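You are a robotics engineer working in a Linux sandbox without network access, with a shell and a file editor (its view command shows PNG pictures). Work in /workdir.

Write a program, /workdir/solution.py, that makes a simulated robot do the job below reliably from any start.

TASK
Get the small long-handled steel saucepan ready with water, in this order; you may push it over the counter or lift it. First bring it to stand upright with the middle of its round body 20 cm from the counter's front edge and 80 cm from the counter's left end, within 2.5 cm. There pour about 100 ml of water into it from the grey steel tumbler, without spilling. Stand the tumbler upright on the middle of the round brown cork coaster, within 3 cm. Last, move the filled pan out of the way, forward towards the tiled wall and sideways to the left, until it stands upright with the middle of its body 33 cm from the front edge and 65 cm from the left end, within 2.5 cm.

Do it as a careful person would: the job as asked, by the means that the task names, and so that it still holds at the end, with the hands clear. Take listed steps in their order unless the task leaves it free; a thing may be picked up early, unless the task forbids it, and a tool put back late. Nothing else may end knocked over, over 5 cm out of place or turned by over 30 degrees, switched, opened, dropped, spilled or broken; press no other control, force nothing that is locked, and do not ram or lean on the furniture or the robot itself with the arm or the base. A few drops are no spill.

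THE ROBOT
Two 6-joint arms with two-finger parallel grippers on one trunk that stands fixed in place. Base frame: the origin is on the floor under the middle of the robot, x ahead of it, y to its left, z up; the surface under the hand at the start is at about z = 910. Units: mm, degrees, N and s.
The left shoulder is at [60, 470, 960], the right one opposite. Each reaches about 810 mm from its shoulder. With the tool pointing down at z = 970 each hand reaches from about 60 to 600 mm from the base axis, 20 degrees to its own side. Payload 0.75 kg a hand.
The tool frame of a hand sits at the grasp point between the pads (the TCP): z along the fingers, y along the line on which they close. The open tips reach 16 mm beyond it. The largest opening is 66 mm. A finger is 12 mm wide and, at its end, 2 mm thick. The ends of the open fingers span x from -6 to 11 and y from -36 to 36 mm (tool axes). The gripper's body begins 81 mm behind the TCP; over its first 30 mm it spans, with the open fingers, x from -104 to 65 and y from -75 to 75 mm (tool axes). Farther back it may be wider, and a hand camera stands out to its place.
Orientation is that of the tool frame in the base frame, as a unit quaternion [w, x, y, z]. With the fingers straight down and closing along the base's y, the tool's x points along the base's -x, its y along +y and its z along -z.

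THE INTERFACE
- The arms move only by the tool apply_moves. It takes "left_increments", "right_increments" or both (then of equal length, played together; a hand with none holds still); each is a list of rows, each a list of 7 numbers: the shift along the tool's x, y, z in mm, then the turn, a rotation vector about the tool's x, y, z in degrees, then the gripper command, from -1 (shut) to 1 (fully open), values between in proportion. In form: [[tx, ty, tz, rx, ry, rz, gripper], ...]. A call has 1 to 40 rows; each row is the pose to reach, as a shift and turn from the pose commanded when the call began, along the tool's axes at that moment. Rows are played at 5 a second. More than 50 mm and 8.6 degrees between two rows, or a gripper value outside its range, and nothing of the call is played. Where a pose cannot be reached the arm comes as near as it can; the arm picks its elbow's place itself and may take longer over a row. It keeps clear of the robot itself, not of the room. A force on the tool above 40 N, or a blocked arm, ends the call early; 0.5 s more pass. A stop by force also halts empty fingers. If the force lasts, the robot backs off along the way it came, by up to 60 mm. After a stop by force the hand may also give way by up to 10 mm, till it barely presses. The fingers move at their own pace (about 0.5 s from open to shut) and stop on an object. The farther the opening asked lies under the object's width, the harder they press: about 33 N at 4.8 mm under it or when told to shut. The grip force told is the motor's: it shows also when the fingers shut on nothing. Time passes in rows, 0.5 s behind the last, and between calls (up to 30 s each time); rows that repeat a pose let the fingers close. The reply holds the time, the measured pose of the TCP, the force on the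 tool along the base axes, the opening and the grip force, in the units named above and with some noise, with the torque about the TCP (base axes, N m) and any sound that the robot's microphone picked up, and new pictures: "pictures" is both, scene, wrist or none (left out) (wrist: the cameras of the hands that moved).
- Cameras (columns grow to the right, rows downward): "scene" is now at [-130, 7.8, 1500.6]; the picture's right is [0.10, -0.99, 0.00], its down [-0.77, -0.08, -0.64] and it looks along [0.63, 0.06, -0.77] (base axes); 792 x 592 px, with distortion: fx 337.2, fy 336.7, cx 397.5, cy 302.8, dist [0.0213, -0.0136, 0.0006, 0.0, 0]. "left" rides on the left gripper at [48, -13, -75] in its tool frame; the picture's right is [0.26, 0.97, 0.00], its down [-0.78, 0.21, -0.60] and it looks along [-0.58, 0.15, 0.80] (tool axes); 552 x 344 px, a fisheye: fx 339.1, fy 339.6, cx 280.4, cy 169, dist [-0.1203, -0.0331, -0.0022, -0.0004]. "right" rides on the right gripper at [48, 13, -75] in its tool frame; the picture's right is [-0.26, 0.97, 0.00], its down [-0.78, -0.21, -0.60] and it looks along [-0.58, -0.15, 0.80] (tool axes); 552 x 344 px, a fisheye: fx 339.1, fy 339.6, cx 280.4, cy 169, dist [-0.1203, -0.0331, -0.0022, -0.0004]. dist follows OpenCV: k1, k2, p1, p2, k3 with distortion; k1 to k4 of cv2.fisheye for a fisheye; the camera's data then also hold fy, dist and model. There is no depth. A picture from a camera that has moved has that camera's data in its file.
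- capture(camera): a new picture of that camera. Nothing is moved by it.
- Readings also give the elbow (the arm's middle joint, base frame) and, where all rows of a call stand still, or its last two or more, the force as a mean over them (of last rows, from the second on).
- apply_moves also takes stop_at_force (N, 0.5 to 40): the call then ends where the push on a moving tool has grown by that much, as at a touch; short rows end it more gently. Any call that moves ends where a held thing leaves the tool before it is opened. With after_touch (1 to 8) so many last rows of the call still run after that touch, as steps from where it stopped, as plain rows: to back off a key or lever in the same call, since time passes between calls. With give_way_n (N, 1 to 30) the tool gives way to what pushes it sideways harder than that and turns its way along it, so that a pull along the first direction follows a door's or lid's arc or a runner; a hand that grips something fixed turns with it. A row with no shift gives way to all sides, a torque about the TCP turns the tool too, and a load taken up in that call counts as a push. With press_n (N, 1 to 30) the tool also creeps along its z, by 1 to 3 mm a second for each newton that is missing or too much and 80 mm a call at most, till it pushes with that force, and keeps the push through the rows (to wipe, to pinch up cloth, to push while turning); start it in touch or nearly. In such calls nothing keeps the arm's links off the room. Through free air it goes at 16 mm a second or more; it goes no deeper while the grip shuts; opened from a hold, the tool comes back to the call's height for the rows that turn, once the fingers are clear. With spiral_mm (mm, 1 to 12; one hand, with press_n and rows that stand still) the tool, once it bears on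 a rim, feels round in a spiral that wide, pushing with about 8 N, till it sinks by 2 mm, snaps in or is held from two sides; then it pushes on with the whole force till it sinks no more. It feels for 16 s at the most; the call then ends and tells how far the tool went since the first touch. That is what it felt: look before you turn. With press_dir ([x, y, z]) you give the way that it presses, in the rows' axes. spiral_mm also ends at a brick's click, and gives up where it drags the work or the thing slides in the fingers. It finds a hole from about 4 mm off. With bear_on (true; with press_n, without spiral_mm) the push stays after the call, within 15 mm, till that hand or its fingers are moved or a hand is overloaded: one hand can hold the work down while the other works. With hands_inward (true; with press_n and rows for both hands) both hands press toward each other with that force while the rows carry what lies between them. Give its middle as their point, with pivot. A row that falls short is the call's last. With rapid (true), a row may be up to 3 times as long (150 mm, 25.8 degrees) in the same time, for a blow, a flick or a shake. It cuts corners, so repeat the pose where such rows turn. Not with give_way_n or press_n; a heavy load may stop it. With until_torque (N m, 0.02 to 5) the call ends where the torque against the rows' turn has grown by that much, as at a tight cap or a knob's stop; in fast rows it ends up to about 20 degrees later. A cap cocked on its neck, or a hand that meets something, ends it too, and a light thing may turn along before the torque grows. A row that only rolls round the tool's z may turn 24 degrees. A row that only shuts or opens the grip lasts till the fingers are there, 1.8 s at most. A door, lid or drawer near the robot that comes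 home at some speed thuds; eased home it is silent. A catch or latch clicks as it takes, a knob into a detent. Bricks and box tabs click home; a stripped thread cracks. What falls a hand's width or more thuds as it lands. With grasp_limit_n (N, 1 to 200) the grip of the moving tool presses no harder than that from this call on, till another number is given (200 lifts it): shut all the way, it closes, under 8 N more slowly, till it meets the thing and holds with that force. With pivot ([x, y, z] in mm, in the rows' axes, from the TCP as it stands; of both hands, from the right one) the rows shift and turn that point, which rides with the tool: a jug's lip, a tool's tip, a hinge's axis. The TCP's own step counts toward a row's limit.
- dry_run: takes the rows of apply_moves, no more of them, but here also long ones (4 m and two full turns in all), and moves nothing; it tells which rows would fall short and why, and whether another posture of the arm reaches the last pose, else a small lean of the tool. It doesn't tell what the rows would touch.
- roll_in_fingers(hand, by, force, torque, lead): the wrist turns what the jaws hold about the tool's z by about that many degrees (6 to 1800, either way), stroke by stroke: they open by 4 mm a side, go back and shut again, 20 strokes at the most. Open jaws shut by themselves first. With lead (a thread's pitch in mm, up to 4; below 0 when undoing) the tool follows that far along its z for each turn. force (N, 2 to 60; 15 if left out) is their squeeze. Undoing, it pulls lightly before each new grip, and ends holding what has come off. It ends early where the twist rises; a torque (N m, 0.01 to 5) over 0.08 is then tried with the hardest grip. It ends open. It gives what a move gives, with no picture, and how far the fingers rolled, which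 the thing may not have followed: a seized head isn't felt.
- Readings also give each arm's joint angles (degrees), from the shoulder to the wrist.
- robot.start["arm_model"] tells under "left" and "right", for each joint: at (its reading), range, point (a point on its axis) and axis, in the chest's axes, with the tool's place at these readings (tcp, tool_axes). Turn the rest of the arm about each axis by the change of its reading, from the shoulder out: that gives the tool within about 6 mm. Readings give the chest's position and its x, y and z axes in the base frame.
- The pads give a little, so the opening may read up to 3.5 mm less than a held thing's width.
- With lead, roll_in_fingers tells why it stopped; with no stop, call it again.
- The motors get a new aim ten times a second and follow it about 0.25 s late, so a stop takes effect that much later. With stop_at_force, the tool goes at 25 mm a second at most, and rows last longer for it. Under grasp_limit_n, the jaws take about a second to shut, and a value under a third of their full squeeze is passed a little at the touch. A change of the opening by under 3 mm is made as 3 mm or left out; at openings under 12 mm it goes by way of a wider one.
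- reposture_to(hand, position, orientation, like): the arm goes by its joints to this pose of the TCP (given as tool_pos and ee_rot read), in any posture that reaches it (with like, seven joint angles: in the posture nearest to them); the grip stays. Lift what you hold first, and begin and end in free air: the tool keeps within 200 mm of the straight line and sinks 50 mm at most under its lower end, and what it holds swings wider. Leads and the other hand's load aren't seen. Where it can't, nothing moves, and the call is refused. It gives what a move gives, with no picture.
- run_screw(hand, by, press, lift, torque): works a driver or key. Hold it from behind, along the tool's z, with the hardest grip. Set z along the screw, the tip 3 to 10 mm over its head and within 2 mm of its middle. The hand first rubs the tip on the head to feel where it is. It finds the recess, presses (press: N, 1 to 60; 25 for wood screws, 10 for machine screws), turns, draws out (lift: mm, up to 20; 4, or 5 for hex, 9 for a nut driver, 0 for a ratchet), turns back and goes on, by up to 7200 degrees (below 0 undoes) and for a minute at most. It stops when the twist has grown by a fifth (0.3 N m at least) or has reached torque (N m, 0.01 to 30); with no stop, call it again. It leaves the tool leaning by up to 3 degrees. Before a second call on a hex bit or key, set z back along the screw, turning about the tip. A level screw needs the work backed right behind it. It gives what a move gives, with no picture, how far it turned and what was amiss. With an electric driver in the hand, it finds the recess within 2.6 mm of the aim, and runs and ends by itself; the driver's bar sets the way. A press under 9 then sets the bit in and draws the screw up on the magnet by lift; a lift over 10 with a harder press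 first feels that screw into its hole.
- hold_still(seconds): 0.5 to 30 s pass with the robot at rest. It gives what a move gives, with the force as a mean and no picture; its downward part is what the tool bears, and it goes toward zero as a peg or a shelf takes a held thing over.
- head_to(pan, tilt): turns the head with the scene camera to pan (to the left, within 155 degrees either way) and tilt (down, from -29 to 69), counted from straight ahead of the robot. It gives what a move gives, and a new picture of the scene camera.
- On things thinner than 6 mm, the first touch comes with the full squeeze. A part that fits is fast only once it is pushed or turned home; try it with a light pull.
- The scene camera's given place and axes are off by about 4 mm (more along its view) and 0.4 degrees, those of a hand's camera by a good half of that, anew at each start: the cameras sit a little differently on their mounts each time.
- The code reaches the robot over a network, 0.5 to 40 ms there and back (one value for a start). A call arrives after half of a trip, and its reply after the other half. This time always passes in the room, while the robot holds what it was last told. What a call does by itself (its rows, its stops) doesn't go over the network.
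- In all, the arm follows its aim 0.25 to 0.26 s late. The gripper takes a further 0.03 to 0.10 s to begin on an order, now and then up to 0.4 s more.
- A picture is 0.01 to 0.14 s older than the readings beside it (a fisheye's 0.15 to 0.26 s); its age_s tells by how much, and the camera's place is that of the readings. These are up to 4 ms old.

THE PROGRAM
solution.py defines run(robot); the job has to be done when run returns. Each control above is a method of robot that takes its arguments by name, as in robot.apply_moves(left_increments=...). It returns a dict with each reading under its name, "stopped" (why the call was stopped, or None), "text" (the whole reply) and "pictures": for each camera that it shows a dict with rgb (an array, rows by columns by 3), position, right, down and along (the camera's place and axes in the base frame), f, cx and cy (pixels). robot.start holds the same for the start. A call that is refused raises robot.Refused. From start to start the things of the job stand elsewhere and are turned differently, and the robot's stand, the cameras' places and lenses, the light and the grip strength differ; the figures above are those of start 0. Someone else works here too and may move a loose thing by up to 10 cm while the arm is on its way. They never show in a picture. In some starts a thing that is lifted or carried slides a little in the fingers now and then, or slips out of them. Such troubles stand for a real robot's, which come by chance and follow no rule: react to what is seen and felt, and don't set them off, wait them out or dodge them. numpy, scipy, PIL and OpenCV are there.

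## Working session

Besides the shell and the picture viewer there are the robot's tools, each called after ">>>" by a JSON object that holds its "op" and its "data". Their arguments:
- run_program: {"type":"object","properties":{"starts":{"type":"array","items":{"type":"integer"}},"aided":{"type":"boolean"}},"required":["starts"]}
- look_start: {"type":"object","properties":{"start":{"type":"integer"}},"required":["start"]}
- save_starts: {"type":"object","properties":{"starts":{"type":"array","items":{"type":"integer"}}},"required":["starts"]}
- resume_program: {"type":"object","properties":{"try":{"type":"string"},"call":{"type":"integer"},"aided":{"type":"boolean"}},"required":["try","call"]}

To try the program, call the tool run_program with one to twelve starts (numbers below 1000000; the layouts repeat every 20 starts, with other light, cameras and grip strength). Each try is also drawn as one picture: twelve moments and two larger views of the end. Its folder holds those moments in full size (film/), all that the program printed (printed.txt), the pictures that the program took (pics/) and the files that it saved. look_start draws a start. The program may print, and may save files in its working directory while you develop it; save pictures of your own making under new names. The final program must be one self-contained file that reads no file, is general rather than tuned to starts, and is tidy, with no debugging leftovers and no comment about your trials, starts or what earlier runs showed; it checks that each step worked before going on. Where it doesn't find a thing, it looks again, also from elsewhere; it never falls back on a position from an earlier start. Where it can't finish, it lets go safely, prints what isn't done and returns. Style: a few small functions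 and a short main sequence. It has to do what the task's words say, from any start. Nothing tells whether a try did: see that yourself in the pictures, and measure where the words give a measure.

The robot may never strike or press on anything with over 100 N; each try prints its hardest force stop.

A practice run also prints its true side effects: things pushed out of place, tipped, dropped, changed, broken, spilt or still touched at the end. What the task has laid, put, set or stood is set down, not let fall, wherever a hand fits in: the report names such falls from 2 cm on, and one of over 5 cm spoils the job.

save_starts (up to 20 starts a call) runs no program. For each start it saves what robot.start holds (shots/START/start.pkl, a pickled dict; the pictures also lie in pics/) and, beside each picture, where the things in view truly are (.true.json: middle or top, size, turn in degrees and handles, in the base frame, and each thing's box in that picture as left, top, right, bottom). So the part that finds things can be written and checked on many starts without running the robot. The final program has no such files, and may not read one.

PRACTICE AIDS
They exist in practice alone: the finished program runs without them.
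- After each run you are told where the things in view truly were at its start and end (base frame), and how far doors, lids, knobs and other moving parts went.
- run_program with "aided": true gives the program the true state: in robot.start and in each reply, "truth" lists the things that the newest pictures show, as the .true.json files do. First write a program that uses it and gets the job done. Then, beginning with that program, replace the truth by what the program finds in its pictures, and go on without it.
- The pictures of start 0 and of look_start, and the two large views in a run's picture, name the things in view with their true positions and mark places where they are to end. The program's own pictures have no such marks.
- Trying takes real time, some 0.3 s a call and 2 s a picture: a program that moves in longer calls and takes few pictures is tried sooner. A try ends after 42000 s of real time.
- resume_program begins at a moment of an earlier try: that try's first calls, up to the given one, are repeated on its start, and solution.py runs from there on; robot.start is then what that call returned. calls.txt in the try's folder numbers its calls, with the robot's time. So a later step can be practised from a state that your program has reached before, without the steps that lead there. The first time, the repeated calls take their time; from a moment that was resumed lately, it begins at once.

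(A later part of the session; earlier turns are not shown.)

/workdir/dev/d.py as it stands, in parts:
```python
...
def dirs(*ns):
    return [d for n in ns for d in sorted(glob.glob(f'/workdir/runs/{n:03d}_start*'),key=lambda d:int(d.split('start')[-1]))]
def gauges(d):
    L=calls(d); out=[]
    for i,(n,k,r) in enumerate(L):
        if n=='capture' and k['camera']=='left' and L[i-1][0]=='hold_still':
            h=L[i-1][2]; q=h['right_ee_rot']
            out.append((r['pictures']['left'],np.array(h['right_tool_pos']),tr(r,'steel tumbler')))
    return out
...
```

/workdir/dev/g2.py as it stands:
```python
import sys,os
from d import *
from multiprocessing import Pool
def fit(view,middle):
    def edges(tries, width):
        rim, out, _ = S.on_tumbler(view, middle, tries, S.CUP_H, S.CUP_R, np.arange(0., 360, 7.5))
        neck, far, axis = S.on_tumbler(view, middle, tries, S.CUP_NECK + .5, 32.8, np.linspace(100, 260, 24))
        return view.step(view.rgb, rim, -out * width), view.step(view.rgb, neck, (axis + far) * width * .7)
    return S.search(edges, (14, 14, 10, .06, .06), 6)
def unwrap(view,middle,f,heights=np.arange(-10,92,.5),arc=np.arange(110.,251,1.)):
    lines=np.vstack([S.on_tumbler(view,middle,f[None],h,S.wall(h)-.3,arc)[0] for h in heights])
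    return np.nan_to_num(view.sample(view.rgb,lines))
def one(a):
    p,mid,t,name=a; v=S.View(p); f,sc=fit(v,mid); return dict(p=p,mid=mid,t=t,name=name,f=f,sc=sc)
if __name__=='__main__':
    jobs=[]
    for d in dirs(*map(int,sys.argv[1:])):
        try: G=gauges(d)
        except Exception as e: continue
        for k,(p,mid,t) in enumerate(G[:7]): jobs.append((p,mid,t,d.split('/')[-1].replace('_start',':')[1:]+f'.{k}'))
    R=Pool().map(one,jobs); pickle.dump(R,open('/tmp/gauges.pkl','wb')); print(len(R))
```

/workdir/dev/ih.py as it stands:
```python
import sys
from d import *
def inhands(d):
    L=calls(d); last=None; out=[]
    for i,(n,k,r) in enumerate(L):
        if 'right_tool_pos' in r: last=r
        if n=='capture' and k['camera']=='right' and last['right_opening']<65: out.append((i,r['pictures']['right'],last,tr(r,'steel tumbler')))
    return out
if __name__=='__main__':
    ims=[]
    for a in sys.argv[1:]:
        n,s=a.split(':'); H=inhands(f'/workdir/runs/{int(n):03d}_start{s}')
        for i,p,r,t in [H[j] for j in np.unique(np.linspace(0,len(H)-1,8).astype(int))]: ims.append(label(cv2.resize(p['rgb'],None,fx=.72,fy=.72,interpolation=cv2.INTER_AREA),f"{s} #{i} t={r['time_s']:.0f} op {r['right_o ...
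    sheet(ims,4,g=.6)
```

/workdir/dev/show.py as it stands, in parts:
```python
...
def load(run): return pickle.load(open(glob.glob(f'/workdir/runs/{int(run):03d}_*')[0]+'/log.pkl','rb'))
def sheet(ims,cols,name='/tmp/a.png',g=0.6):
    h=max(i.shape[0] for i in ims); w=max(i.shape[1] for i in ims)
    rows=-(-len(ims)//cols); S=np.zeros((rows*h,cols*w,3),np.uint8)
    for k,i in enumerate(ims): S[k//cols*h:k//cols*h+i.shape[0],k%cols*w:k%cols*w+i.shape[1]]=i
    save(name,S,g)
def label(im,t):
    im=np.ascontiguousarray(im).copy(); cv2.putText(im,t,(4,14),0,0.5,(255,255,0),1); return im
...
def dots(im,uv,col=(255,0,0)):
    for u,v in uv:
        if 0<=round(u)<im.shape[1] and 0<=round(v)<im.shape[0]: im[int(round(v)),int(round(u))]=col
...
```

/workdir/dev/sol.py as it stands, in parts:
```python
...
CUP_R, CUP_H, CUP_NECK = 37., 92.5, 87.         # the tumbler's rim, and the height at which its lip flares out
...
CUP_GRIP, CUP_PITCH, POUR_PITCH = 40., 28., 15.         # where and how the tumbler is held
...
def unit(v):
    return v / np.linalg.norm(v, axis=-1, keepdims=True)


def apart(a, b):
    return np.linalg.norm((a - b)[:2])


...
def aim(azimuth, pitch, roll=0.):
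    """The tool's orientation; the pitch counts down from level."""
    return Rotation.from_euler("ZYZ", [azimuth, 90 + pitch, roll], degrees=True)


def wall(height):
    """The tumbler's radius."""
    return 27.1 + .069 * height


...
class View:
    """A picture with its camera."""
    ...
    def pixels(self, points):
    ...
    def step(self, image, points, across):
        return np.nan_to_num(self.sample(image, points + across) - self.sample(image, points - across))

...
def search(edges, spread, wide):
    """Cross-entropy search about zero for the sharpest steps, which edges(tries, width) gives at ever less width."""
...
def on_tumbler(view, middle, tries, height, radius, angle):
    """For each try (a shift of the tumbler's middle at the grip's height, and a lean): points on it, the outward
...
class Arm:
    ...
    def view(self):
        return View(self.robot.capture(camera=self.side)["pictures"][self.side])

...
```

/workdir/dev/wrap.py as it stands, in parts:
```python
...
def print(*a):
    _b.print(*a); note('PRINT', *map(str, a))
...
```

```bash
cd /workdir/dev; cat > seat.py <<'E'
import sys
from d import *
from ih import inhands
from scipy.spatial.transform import Rotation as R
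from multiprocessing import Pool
def handview(p,r):
    T=R.from_quat(np.roll(r['right_ee_rot'],-1)); F=T*S.aim(0,S.CUP_PITCH).inv(); v=S.View(p)
    v.eye=F.inv().apply(v.eye-r['right_tool_pos']); v.axes=F.inv().apply(v.axes); return v,F
middle=np.zeros(3)
def parts(view,tries):
    heights, arc = np.tile(np.linspace(4, 84, 24), 2), np.linspace(-60, 60, 12)
    graze = np.degrees(np.arccos(S.wall(heights) / S.apart(view.eye, middle))) * np.repeat([1, -1], 24)
    return heights,graze,arc
def fit(view):
    heights,graze,arc=parts(view,None)
    def edges(tries, width):
        points, out, axis = S.on_tumbler(view, middle, tries, heights, S.wall(heights) + .3, graze)
        steps = [np.abs(view.step(view.rgb, points, out * width))]
        for height, radius in ((1.2, 24.5), (S.CUP_H, S.CUP_R)):
            points = S.on_tumbler(view, middle, tries, height, radius, arc)[0]
            steps.append(np.abs(view.step(view.rgb, points, axis * width)))
        return steps
    return S.search(edges, (8, 1.5, 15, .2, .05), 2.5)
def draw(view,f):
    im=view.rgb.astype(np.uint8).copy(); heights,graze,arc=parts(view,None)
    P=[S.on_tumbler(view,middle,f[None],heights,S.wall(heights)+.3,graze)[0][0]]+[S.on_tumbler(view,middle,f[None],h,r,np.linspace(-80,80,24))[0][0] for h,r in((1.2,24.5),(S.CUP_H,S.CUP_R))]
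    for u,v in view.pixels(np.vstack(P)): cv2.circle(im,(int(round(u)),int(round(v))),2,(255,0,0),-1)
    return im
def one(a):
    name,(i,p,r,t)=a; v,F=handview(p,r); f,sc=fit(v)
    ax=F.apply(S.unit(np.r_[f[3:],1])); tilt=np.degrees(np.arccos(ax[2]))
    rel=F.inv().apply(np.array(t['centre'])-r['right_tool_pos'])
    print(name,i,'op',r['right_opening'],'fit',f[:3],np.degrees(np.arctan(f[3:])),f'sc {sc:.2f} tilt {tilt:.0f} true',t['tilt'],rel.round())
    return label(cv2.resize(draw(v,f),None,fx=.57,fy=.57,interpolation=cv2.INTER_AREA),f'{name} {i} {tilt:.0f}/{t["tilt"]} {sc:.2f}')
if __name__=='__main__':
    J=[(d.split('start')[-1],h) for d in dirs(*map(int,sys.argv[1:])) for h in inhands(d)]
    ims=Pool(2).map(one,J[::2]); sheet(ims,5,g=.6)
E
python seat.py 16 | sort -n -s -k1,1 -k2,2
```

```text
28 17 op 58.8 fit [ 2.7 -3.7 28. ] [ 35.2 -16.7] sc 0.55 tilt 37 true 0 [ -5. -18.  12.]
28 22 op 58.2 fit [ 1.7 -0.9  2.1] [-8.3  0.2] sc 0.48 tilt 10 true 15 [ -1. -13.  20.]
28 56 op 58.1 fit [-1.4 -3.3 -7.5] [-38.1  -4. ] sc 0.50 tilt 50 true 34 [ -8. -11.   6.]
28 92 op 57.8 fit [ 0.2 -0.6 -0.4] [-22.6  -2.5] sc 0.54 tilt 23 true 29 [ -6. -13.  18.]
28 111 op 56.7 fit [-2.3 -1.1  1.3] [-38.1   1. ] sc 0.58 tilt 38 true 39 [-15. -13.  23.]
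28 146 op 56.7 fit [ 0.2 -1.4  0.2] [-37.7   0.1] sc 0.60 tilt 38 true 39 [-15. -13.  22.]
28 179 op 56.1 fit [-0.7 -1.5  2.9] [-36.9   0. ] sc 0.57 tilt 37 true 39 [-17. -13.  25.]
41 17 op 58.2 fit [ 5.5 -3.4 18.4] [16.3 -6.3] sc 0.49 tilt 17 true 0 [ -1. -17.  20.]
41 43 op 56.7 fit [ 0.1 -0.2  7.7] [ 9.3 -1. ] sc 0.58 tilt 10 true 6 [ 3. -5. 16.]
41 61 op 55.6 fit [-2.3 -0.6  4. ] [19.8 -5.8] sc 0.58 tilt 15 true 18 [ -5. -25.   6.]
41 74 op 53.0 fit [ 0.5 -1.5 11.3] [0.4 0. ] sc 0.56 tilt 1 true 3 [ -4. -10.  38.]
62 18 op 61.1 fit [6.8 3.5 0.3] [44.1  4.2] sc 0.43 tilt 46 true 25 [-16.   2. -19.]
62 59 op 60.3 fit [19.9  9.4 43.8] [48.9 -3.9] sc 0.58 tilt 75 true 68 [-11.  -5. -17.]
62 83 op 59.0 fit [11.4  1.4  1.3] [34.5  1.3] sc 0.43 tilt 35 true 11 [-6.  3. -9.]
62 103 op 58.0 fit [-6.4 -2.5  7. ] [ 31.5 -11.8] sc 0.54 tilt 29 true 6 [-3.  3.  2.]
62 109 op 55.6 fit [-4.3 -2.6  8.7] [12.9  0.4] sc 0.62 tilt 8 true 8 [ 0.  2. 20.]
62 129 op 54.4 fit [-3.  -2.5 16.1] [6.  0.7] sc 0.59 tilt 5 true 4 [-0.  3. 25.]
83 20 op 56.4 fit [5.8 2.8 5.6] [35.4  1.4] sc 0.42 tilt 34 true 3 [-5. -1. 12.]
83 50 op 56.1 fit [3.9 1.2 4.1] [33.8  3.9] sc 0.47 tilt 35 true 1 [-10.  -6.  13.]
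83 58 op 55.2 fit [-3.6  0.5  2.8] [-10.5   0. ] sc 0.51 tilt 27 true 26 [-11.  -9.  13.]
83 82 op 54.6 fit [2.7 2.  5. ] [24.6  7. ] sc 0.41 tilt 27 true 27 [-13.  -9.  14.]
147 16 op 58.4 fit [ 3.6 -4.3 26.9] [ 33.9 -19.3] sc 0.55 tilt 37 true 0 [15. 16. 11.]
147 42 op 63.2 fit [ 9.5  6.7 -0. ] [35.1  3. ] sc 0.41 tilt 35 true 7 [  1.  12. -31.]
147 57 op 59.6 fit [-11.4   2.7   5.9] [51.7 11.9] sc 0.47 tilt 45 true 19 [ -4.   3. -15.]
147 77 op 59.3 fit [-11.9   6.8  19.1] [51.1  4.6] sc 0.42 tilt 85 true 74 [ -1.   2. -11.]
147 108 op 57.3 fit [-6.1  2.3  7.5] [27.1  4.8] sc 0.50 tilt 26 true 0 [ 0. 17. -1.]
169 16 op 58.8 fit [ 2.2 -2.  28.3] [ 35.1 -20. ] sc 0.57 tilt 38 true 0 [3. 1. 9.]
169 42 op 62.1 fit [0.3 5.1 0.7] [38.2  5.6] sc 0.46 tilt 37 true 6 [ -5.   2. -23.]
169 61 op 61.2 fit [-4.3 -0.6 14.7] [ 40.4 -10.5] sc 0.48 tilt 40 true 9 [-10.  -3. -19.]
169 75 op 60.3 fit [-9.2 -0.  17.8] [ 35.3 -10.1] sc 0.46 tilt 34 true 9 [-14.  -3. -16.]
169 107 op 58.2 fit [12.8 -3.5 16.5] [42.9 -2.2] sc 0.39 tilt 43 true 14 [-19.   2. -11.]
169 124 op 56.7 fit [-0.6 -3.4  6. ] [23.   1.9] sc 0.41 tilt 23 true 10 [-22.   2.  -5.]
169 140 op 56.1 fit [ 0.3 -3.5  7. ] [41.9  6.6] sc 0.41 tilt 39 true 9 [-23.   2.  -1.]
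```

View /tmp/a.png

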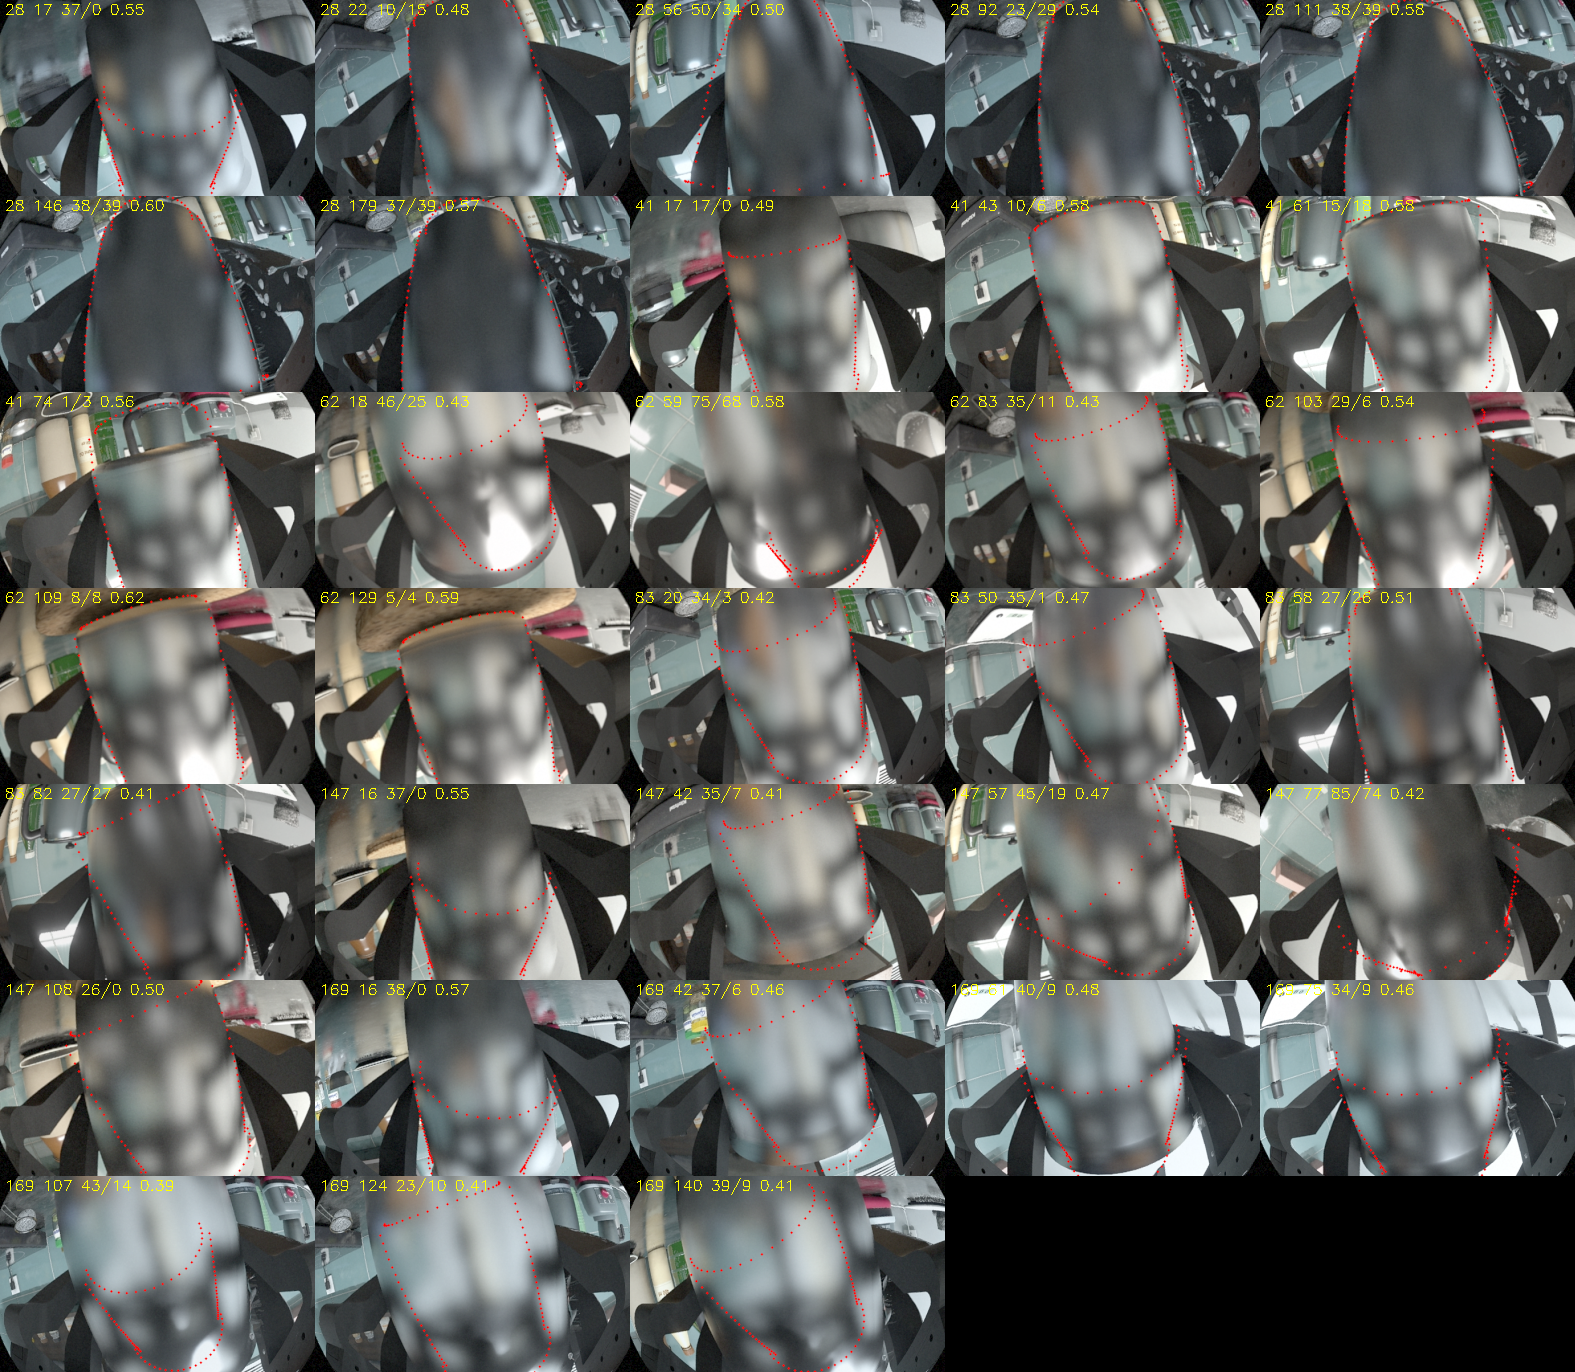

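```bash
cd /workdir/dev; sed -i 's/enumerate(G\[:7\])/enumerate(G[:9])/' g2.py; python g2.py 12 13 14 15 16; cat > g4.py <<'E'
from g2 import *
def crop(r,f,z=2.2,H=80):
    v=S.View(r['p']); mid=r['mid']
    rim=S.on_tumbler(v,mid,f[None],S.CUP_H,S.CUP_R,np.arange(0,360,7.5))[0][0]; neck=S.on_tumbler(v,mid,f[None],S.CUP_NECK+.5,32.8,np.linspace(100,260,24))[0][0]
    c=v.pixels(rim).mean(0).astype(int)
    im=np.pad(r['p']['rgb'],((150,150),(150,150),(0,0)))[c[1]+150-H:c[1]+150+H,c[0]+150-H:c[0]+150+H]
    im=cv2.resize(im,None,fx=z,fy=z,interpolation=cv2.INTER_CUBIC)
    dots(im,(v.pixels(np.r_[rim,neck])-c+H+.5)*z-.5); return im
if __name__=='__main__':
    R=pickle.load(open('/tmp/gauges.pkl','rb')); print(len(R), np.sort([r['sc'] for r in R]).round(2)[::4]*100)
    B=sorted(R,key=lambda r:r['sc'])
    B=[b for b in B if not b['name'].startswith('16:28')][:34:2]+[b for b in B if b['name'].startswith('16:28')][-3:]
    sheet([label(crop(r,r['f'],1.9),f"{r['name']} t{r['t']['tilt']} {r['sc']:.2f}") for r in B],5,g=.8)
E
python g4.py
```

```text
118
118 [31. 36. 39. 49. 56. 60. 62. 64. 67. 68. 70. 72. 73. 75. 76. 76. 77. 77. 78. 78. 79. 79. 80. 80. 80. 81. 81. 81. 83. 85.]
```

View /tmp/a.png

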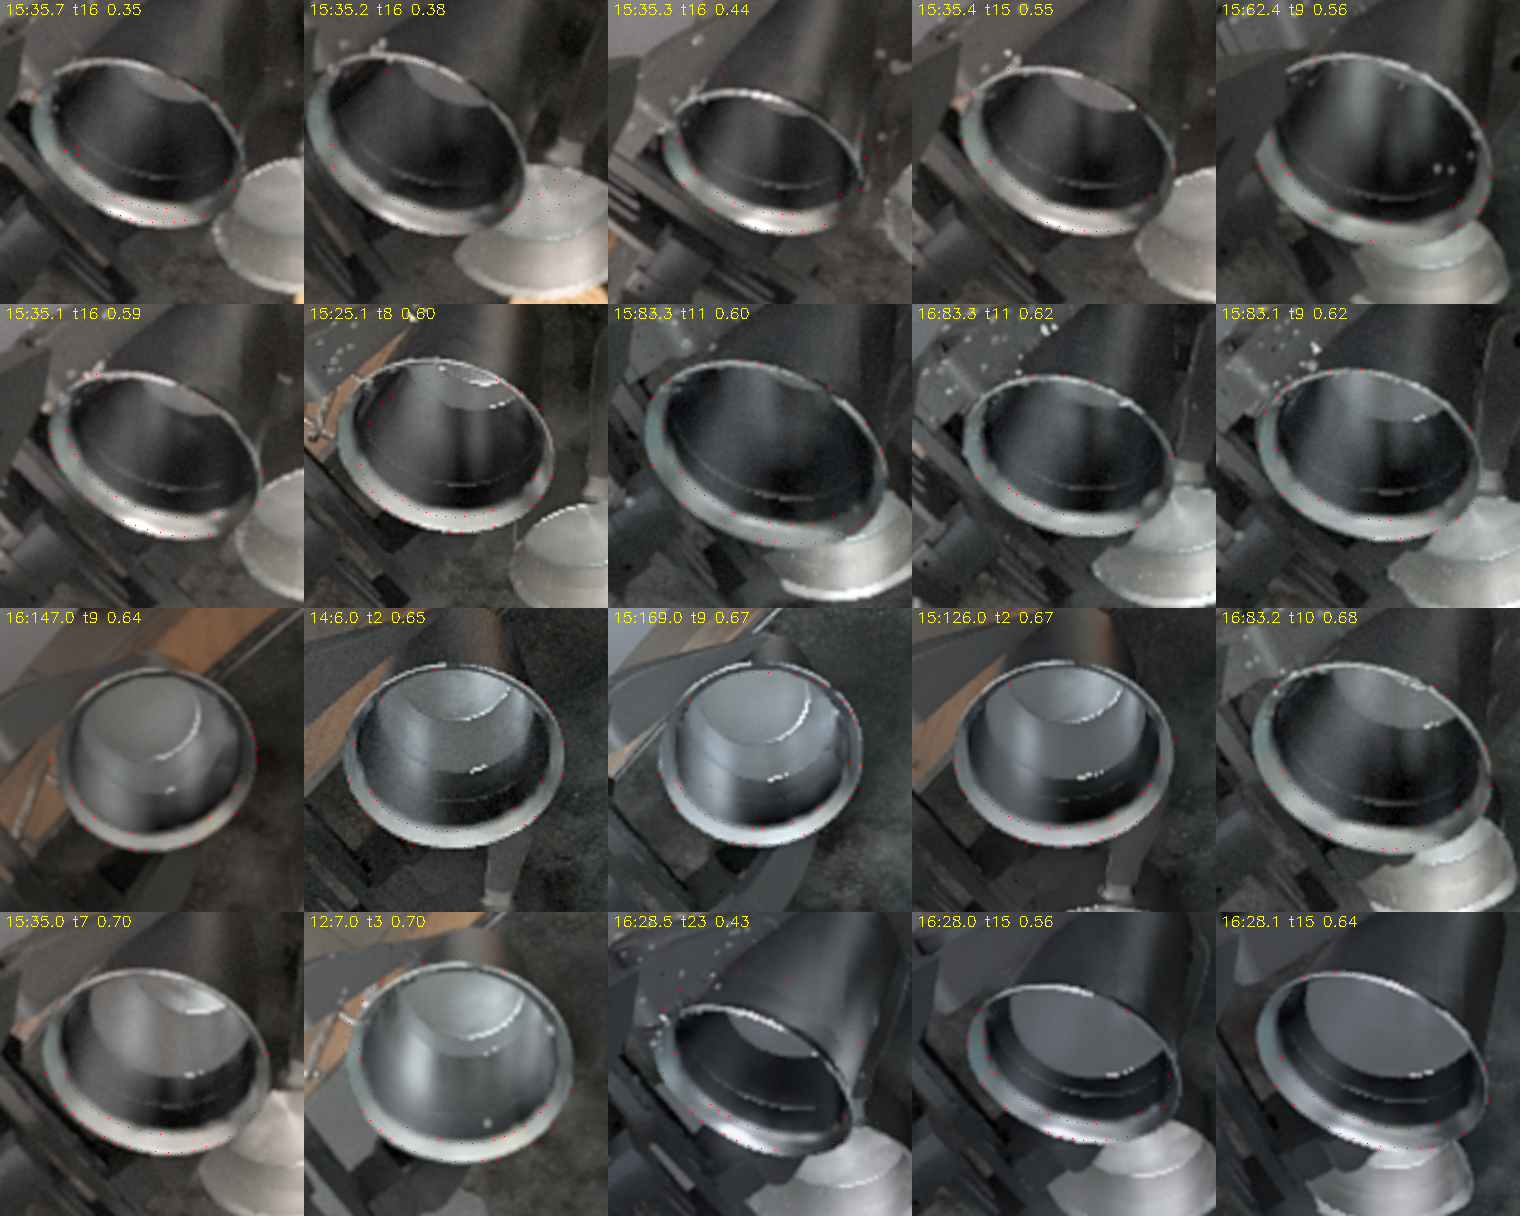

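```bash
cd /workdir/dev; cat > seat2.py <<'E'
import sys
from d import *
from ih import inhands
from seat import handview
from multiprocessing import Pool
from sol import unit,heading,wall,CUP_GRIP,CUP_H,CUP_R,CUP_NECK
def frame(view,tries):
    middle=tries[:,None,:3]; axis=unit(np.c_[tries[:,3:],np.ones(len(tries))])[:,None]
    side=unit(np.cross(axis,view.eye-middle)); near=np.cross(side,axis)
    graze=np.arccos((wall(CUP_GRIP+np.sum((view.eye-middle)*axis,-1))/np.sum((view.eye-middle)*near,-1)).clip(-1,1))[...,None]
    def at(h,r,a): return middle+axis*np.reshape(h-CUP_GRIP,(-1,1))+np.reshape(r,(-1,1))*(np.cos(a)*near+np.sin(a)*side)
    return at,graze,np.sum((view.eye-middle)*axis,-1)+CUP_GRIP
def curves(view,tries):
    at,graze,eh=frame(view,tries); hs=np.linspace(3,86,28); arc=np.linspace(-1,1,16)[:,None]
    return [at(hs,wall(hs)+.3,graze),at(hs,wall(hs)+.3,-graze),at(1.2,25.5,arc),at(CUP_H,CUP_R,arc)]
def maps(view):
    g=np.log(view.rgb+25); hp=cv2.GaussianBlur(g,(0,0),1.)-cv2.GaussianBlur(g,(0,0),2.5)
    gx=np.abs(cv2.Sobel(hp,-1,1,0)/8).mean(2); gy=np.abs(cv2.Sobel(hp,-1,0,1)/8).mean(2)
    c=3*np.median(gx)
    a=(gx-.7*gy).clip(0); b=(gy-.7*gx).clip(0)
    return a/(a+c),b/(b+c)
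def fit(view,base=.3):
    A,B=maps(view)
    def score(tries,sig):
        a,b=(cv2.GaussianBlur(m,(0,0),sig) for m in (A,B)); tot=0
        for P,m in zip(curves(view,tries),(a,a,b,b)):
            px=view.pixels(P); ln=np.linalg.norm(np.gradient(px,axis=1),axis=2)
            s=cv2.remap(m,px.astype(np.float32),None,cv2.INTER_LINEAR,borderValue=np.nan)
            tot=tot+np.nan_to_num((s-base*(1-.05*sig))*ln).sum(1)
        return tot/700-.002*((tries[:,1]/1.5)**2+(tries[:,4]/.05)**2)
    rnd=np.random.default_rng(0); spread=np.array([8,1.2,18,.25,.04]); mean=np.zeros(5); sc=np.diag(spread**2)
    for k,sig in enumerate(np.geomspace(5,1,25)):
        t=rnd.multivariate_normal(mean,sc,8000 if k<3 else 600); best=t[score(t,sig).argsort()[-40:]]
        sc=(sc+(best-mean).T@(best-mean)/len(best))/2; mean=best.mean(0)
    return mean,score(mean[None],1)[0],A
def draw(view,f):
    im=view.rgb.astype(np.uint8).copy()
    for u,v in view.pixels(np.hstack(curves(view,f[None]))[0]): cv2.circle(im,(int(round(u)),int(round(v))),2,(255,0,0),-1)
    return im
def one(a):
    name,(i,p,r,t)=a; v,F=handview(p,r); f,sc,A=fit(v)
    ax=F.apply(S.unit(np.r_[f[3:],1])); tilt=np.degrees(np.arccos(ax[2]))
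    rel=F.inv().apply(np.array(t['centre'])-r['right_tool_pos'])
    print(name,i,'op',r['right_opening'],'fit',f[:3],np.degrees(np.arctan(f[3:])),f'sc {sc:.2f} tilt {tilt:.0f} true',t['tilt'],rel.round(),'<<<' if abs(tilt-t['tilt'])>5 else '',flush=True)
    return label(cv2.resize(draw(v,f),None,fx=.57,fy=.57,interpolation=cv2.INTER_AREA),f'{name} {i} {tilt:.0f}/{t["tilt"]} {sc:.2f}')
if __name__=='__main__':
    J=[(d.split('start')[-1],h) for d in dirs(*map(int,sys.argv[1:])) for h in inhands(d)]
    ims=Pool(2).map(one,J); sheet(ims[::2],5,g=.6)
E
time python seat2.py 16 | sort -n -s -k1,1 -k2,2
```

```text
28 17 op 58.8 fit [-2.7  0.1  3.2] [-6.3  5.7] sc 0.27 tilt 9 true 0 [ -5. -18.  12.] <<<
28 20 op 58.5 fit [-1.4 -1.   4.2] [-12.2   5.1] sc 0.25 tilt 13 true 5 [ -2. -12.  19.] <<<
28 22 op 58.2 fit [-0.7 -0.8  5.2] [-9.3 -0.1] sc 0.31 tilt 11 true 15 [ -1. -13.  20.] 
28 42 op 58.2 fit [ 0.1 -1.   3.8] [-9.6 -0.3] sc 0.31 tilt 10 true 13 [ -2. -14.  18.] 
28 56 op 58.1 fit [-1.8 -0.9  1.6] [-25.6   2.3] sc 0.30 tilt 40 true 34 [ -8. -11.   6.] <<<
28 76 op 58.0 fit [-1.  -1.   1.9] [-21.9  -0. ] sc 0.32 tilt 22 true 25 [ -6. -14.  17.] 
28 92 op 57.8 fit [-2.3 -1.   3.2] [-26.1   0.3] sc 0.33 tilt 26 true 29 [ -6. -13.  18.] 
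28 97 op 57.1 fit [-8.1 -1.3  7.6] [-31.2  -0.1] sc 0.40 tilt 30 true 31 [-12.  -8.  19.] 
28 111 op 56.7 fit [-8.6 -0.9  8.1] [-37.8   0.5] sc 0.39 tilt 38 true 39 [-15. -13.  23.] 
28 129 op 56.7 fit [-8.8 -0.6  8.3] [-37.7   0.4] sc 0.36 tilt 37 true 39 [-15. -13.  22.] 
28 146 op 56.7 fit [-11.   -0.2   9.5] [-36.7  -0.5] sc 0.40 tilt 37 true 39 [-15. -13.  22.] 
28 162 op 56.1 fit [-9.9 -1.  11. ] [-36.9  -0.3] sc 0.39 tilt 36 true 38 [-16. -13.  25.] 
28 179 op 56.1 fit [-11.5  -0.6  12.1] [-35.8  -1.1] sc 0.39 tilt 36 true 39 [-17. -13.  25.] 
28 195 op 56.1 fit [-9.3 -1.2 11. ] [-37.   0.] sc 0.39 tilt 37 true 39 [-17. -13.  25.] 
41 17 op 58.2 fit [-2.5  0.9  5.2] [-5.5  3.7] sc 0.23 tilt 7 true 0 [ -1. -17.  20.] <<<
41 21 op 56.7 fit [-2.   0.2  8.1] [4.6 0.8] sc 0.40 tilt 4 true 4 [ 3. -5. 17.] 
41 43 op 56.7 fit [-1.8  0.3  8.2] [4.8 0.9] sc 0.37 tilt 5 true 6 [ 3. -5. 16.] 
41 49 op 55.9 fit [-4.5 -0.9  9.9] [6.1 1.3] sc 0.41 tilt 8 true 10 [-10. -15.  15.] 
41 61 op 55.6 fit [-5.9  0.7 10.6] [1.9 2.7] sc 0.35 tilt 21 true 18 [ -5. -25.   6.] 
41 70 op 54.1 fit [-3.3  0.3 19.4] [4.1 0.2] sc 0.36 tilt 5 true 5 [ 1. -5. 29.] 
41 74 op 53.0 fit [-6.4 -0.5 15.9] [-17.9   1.9] sc 0.22 tilt 18 true 3 [ -4. -10.  38.] <<<
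62 16 op 58.6 fit [-2.3 -1.3  2.1] [-5.6  3.7] sc 0.31 tilt 7 true 0 [ 5.  0. 13.] <<<
62 18 op 61.1 fit [-15.9  -2.   -3.9] [21.3 -2.4] sc 0.20 tilt 23 true 25 [-16.   2. -19.] 
62 45 op 61.1 fit [-36.8  -1.8  -9.3] [20.1  0.7] sc 0.14 tilt 19 true 23 [-15.   4. -19.] 
62 59 op 60.3 fit [-14.8  -0.2 -10. ] [10.7  0.1] sc 0.20 tilt 68 true 68 [-11.  -5. -17.] 
62 72 op 60.1 fit [-13.5  -0.3  -5.3] [11.1 -1.6] sc 0.20 tilt 72 true 73 [-11.  -5. -17.] 
62 83 op 59.0 fit [-10.2  -0.6  -1.1] [4.3 2.7] sc 0.26 tilt 5 true 11 [-6.  3. -9.] <<<
62 87 op 58.6 fit [ -8.4  -2.3 -13.9] [ 8.9 -1. ] sc 0.31 tilt 9 true 8 [-5.  2. -6.] 
62 103 op 58.0 fit [-8.4 -2.1 -6.3] [ 9.9 -0.5] sc 0.32 tilt 5 true 6 [-3.  3.  2.] 
62 105 op 56.7 fit [-6.8 -2.2  2. ] [9.6 0.1] sc 0.37 tilt 6 true 7 [-2.  3. 11.] 
62 109 op 55.6 fit [-5.3 -2.3  9.6] [12.1  0. ] sc 0.42 tilt 8 true 8 [ 0.  2. 20.] 
62 111 op 54.6 fit [-5.6 -2.1 15.9] [-0.3  2.1] sc 0.36 tilt 2 true 5 [-3.  2. 21.] 
62 129 op 54.4 fit [-4.5 -2.2 17. ] [3.8 0.1] sc 0.40 tilt 3 true 4 [-0.  3. 25.] 
83 16 op 57.4 fit [-0.4  0.9  2.5] [ 1.1 -1.3] sc 0.37 tilt 2 true 0 [-3. -6. 14.] 
83 20 op 56.4 fit [-3.1  1.5  2.7] [-0.4 -1.4] sc 0.37 tilt 4 true 3 [-5. -1. 12.] 
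83 44 op 56.4 fit [-3.5  2.   2.7] [-0.1 -1.1] sc 0.38 tilt 1 true 1 [-5. -2. 12.] 
83 50 op 56.1 fit [-3.7  0.2  6. ] [-2.6 -1.3] sc 0.42 tilt 1 true 1 [-10.  -6.  13.] 
83 53 op 55.5 fit [-5.   0.2  6.3] [-6.7 -1.3] sc 0.44 tilt 6 true 6 [-12.  -5.  15.] 
83 58 op 55.2 fit [-5.7  1.2  5. ] [-12.3   1.4] sc 0.32 tilt 29 true 26 [-11.  -9.  13.] 
83 68 op 54.6 fit [-8.3  0.5  7.1] [-11.9  -1.1] sc 0.43 tilt 14 true 13 [-15.  -6.  16.] 
83 82 op 54.6 fit [-8.4  1.2  6.6] [-13.7   0.8] sc 0.32 tilt 29 true 27 [-13.  -9.  14.] 
83 93 op 54.6 fit [-8.1  1.3  6.7] [-12.8   0.3] sc 0.38 tilt 12 true 10 [-14.  -4.  17.] 
147 16 op 58.4 fit [-3.3  1.4  3.1] [-10.4   4.4] sc 0.23 tilt 11 true 0 [15. 16. 11.] <<<
147 18 op 63.2 fit [ -6.    0.1 -31.4] [2.3 0.8] sc 0.35 tilt 5 true 10 [  3.  10. -32.] <<<
147 42 op 63.2 fit [ -9.4   1.8 -11.7] [2.4 0.3] sc 0.19 tilt 2 true 7 [  1.  12. -31.] <<<
147 48 op 61.2 fit [-10.7  -0.2 -12.7] [ 1.6 -0.3] sc 0.26 tilt 3 true 10 [ -3.  -1. -26.] <<<
147 57 op 59.6 fit [-13.2   1.3  -5.7] [3. 2.] sc 0.23 tilt 19 true 19 [ -4.   3. -15.] 
147 61 op 59.3 fit [-13.3   1.2  -3.7] [0.8 1.3] sc 0.23 tilt 65 true 67 [ -1.   2. -11.] 
147 77 op 59.3 fit [-12.9   0.9  -4. ] [4.3 1.4] sc 0.20 tilt 72 true 74 [ -1.   2. -11.] 
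147 90 op 59.3 fit [-12.    1.5 -11.1] [5.3 0.7] sc 0.29 tilt 5 true 8 [ -2.  13. -18.] 
147 108 op 57.3 fit [-11.5   0.6  -3.1] [-0.7 -1.3] sc 0.33 tilt 3 true 0 [ 0. 17. -1.] 
147 112 op 57.0 fit [-10.9   0.5  -7. ] [-0.  -1.2] sc 0.33 tilt 2 true 0 [ 1. 17.  0.] 
169 16 op 58.8 fit [0.5 1.7 0. ] [ 0.3 -0.9] sc 0.30 tilt 1 true 0 [3. 1. 9.] 
169 18 op 62.1 fit [ -6.6   1.7 -28.6] [5.5 0.4] sc 0.40 tilt 8 true 9 [ -5.   1. -23.] 
169 42 op 62.1 fit [-8.3  2.9 -8.2] [ 7.1 -0.4] sc 0.27 tilt 6 true 6 [ -5.   2. -23.] 
169 56 op 61.8 fit [ -6.3   0.9 -28.2] [3.7 1.6] sc 0.35 tilt 74 true 75 [ -5.  -3. -22.] 
169 61 op 61.2 fit [-10.5   0.8 -26.7] [ 9.6 -0.4] sc 0.46 tilt 9 true 9 [-10.  -3. -19.] 
169 72 op 60.9 fit [-12.2   2.1 -24.9] [ 9.5 -0.7] sc 0.37 tilt 16 true 18 [ -9.  -3. -17.] 
169 75 op 60.3 fit [-14.4   1.5  -6.9] [7.1 0. ] sc 0.36 tilt 6 true 9 [-14.  -3. -16.] 
169 91 op 59.4 fit [-17.2   3.2  -6.9] [12.9 -0.5] sc 0.35 tilt 13 true 14 [-14.   2. -15.] 
169 107 op 58.2 fit [-21.1   3.4  -4.2] [12.8 -0.8] sc 0.37 tilt 13 true 14 [-19.   2. -11.] 
169 111 op 57.0 fit [-22.8   1.7  -4.4] [ 9.5 -0.5] sc 0.38 tilt 10 true 11 [-23.  -2.  -4.] 
169 124 op 56.7 fit [-24.9   2.6  -3. ] [ 8.8 -0.1] sc 0.36 tilt 9 true 10 [-22.   2.  -5.] 
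169 127 op 56.4 fit [-24.5   2.   -1.3] [ 9.2 -0.2] sc 0.33 tilt 10 true 10 [-22.   1.  -4.] 
169 140 op 56.1 fit [-25.5   2.4  -3.6] [11.   0.1] sc 0.38 tilt 8 true 9 [-23.   2.  -1.] 
169 145 op 52.5 fit [-26.2   2.3  11.5] [ 3.4 -0.9] sc 0.39 tilt 1 true 1 [-24.   3.  19.] 
real	0m12.282s
user	0m21.105s
sys	0m1.152s
```

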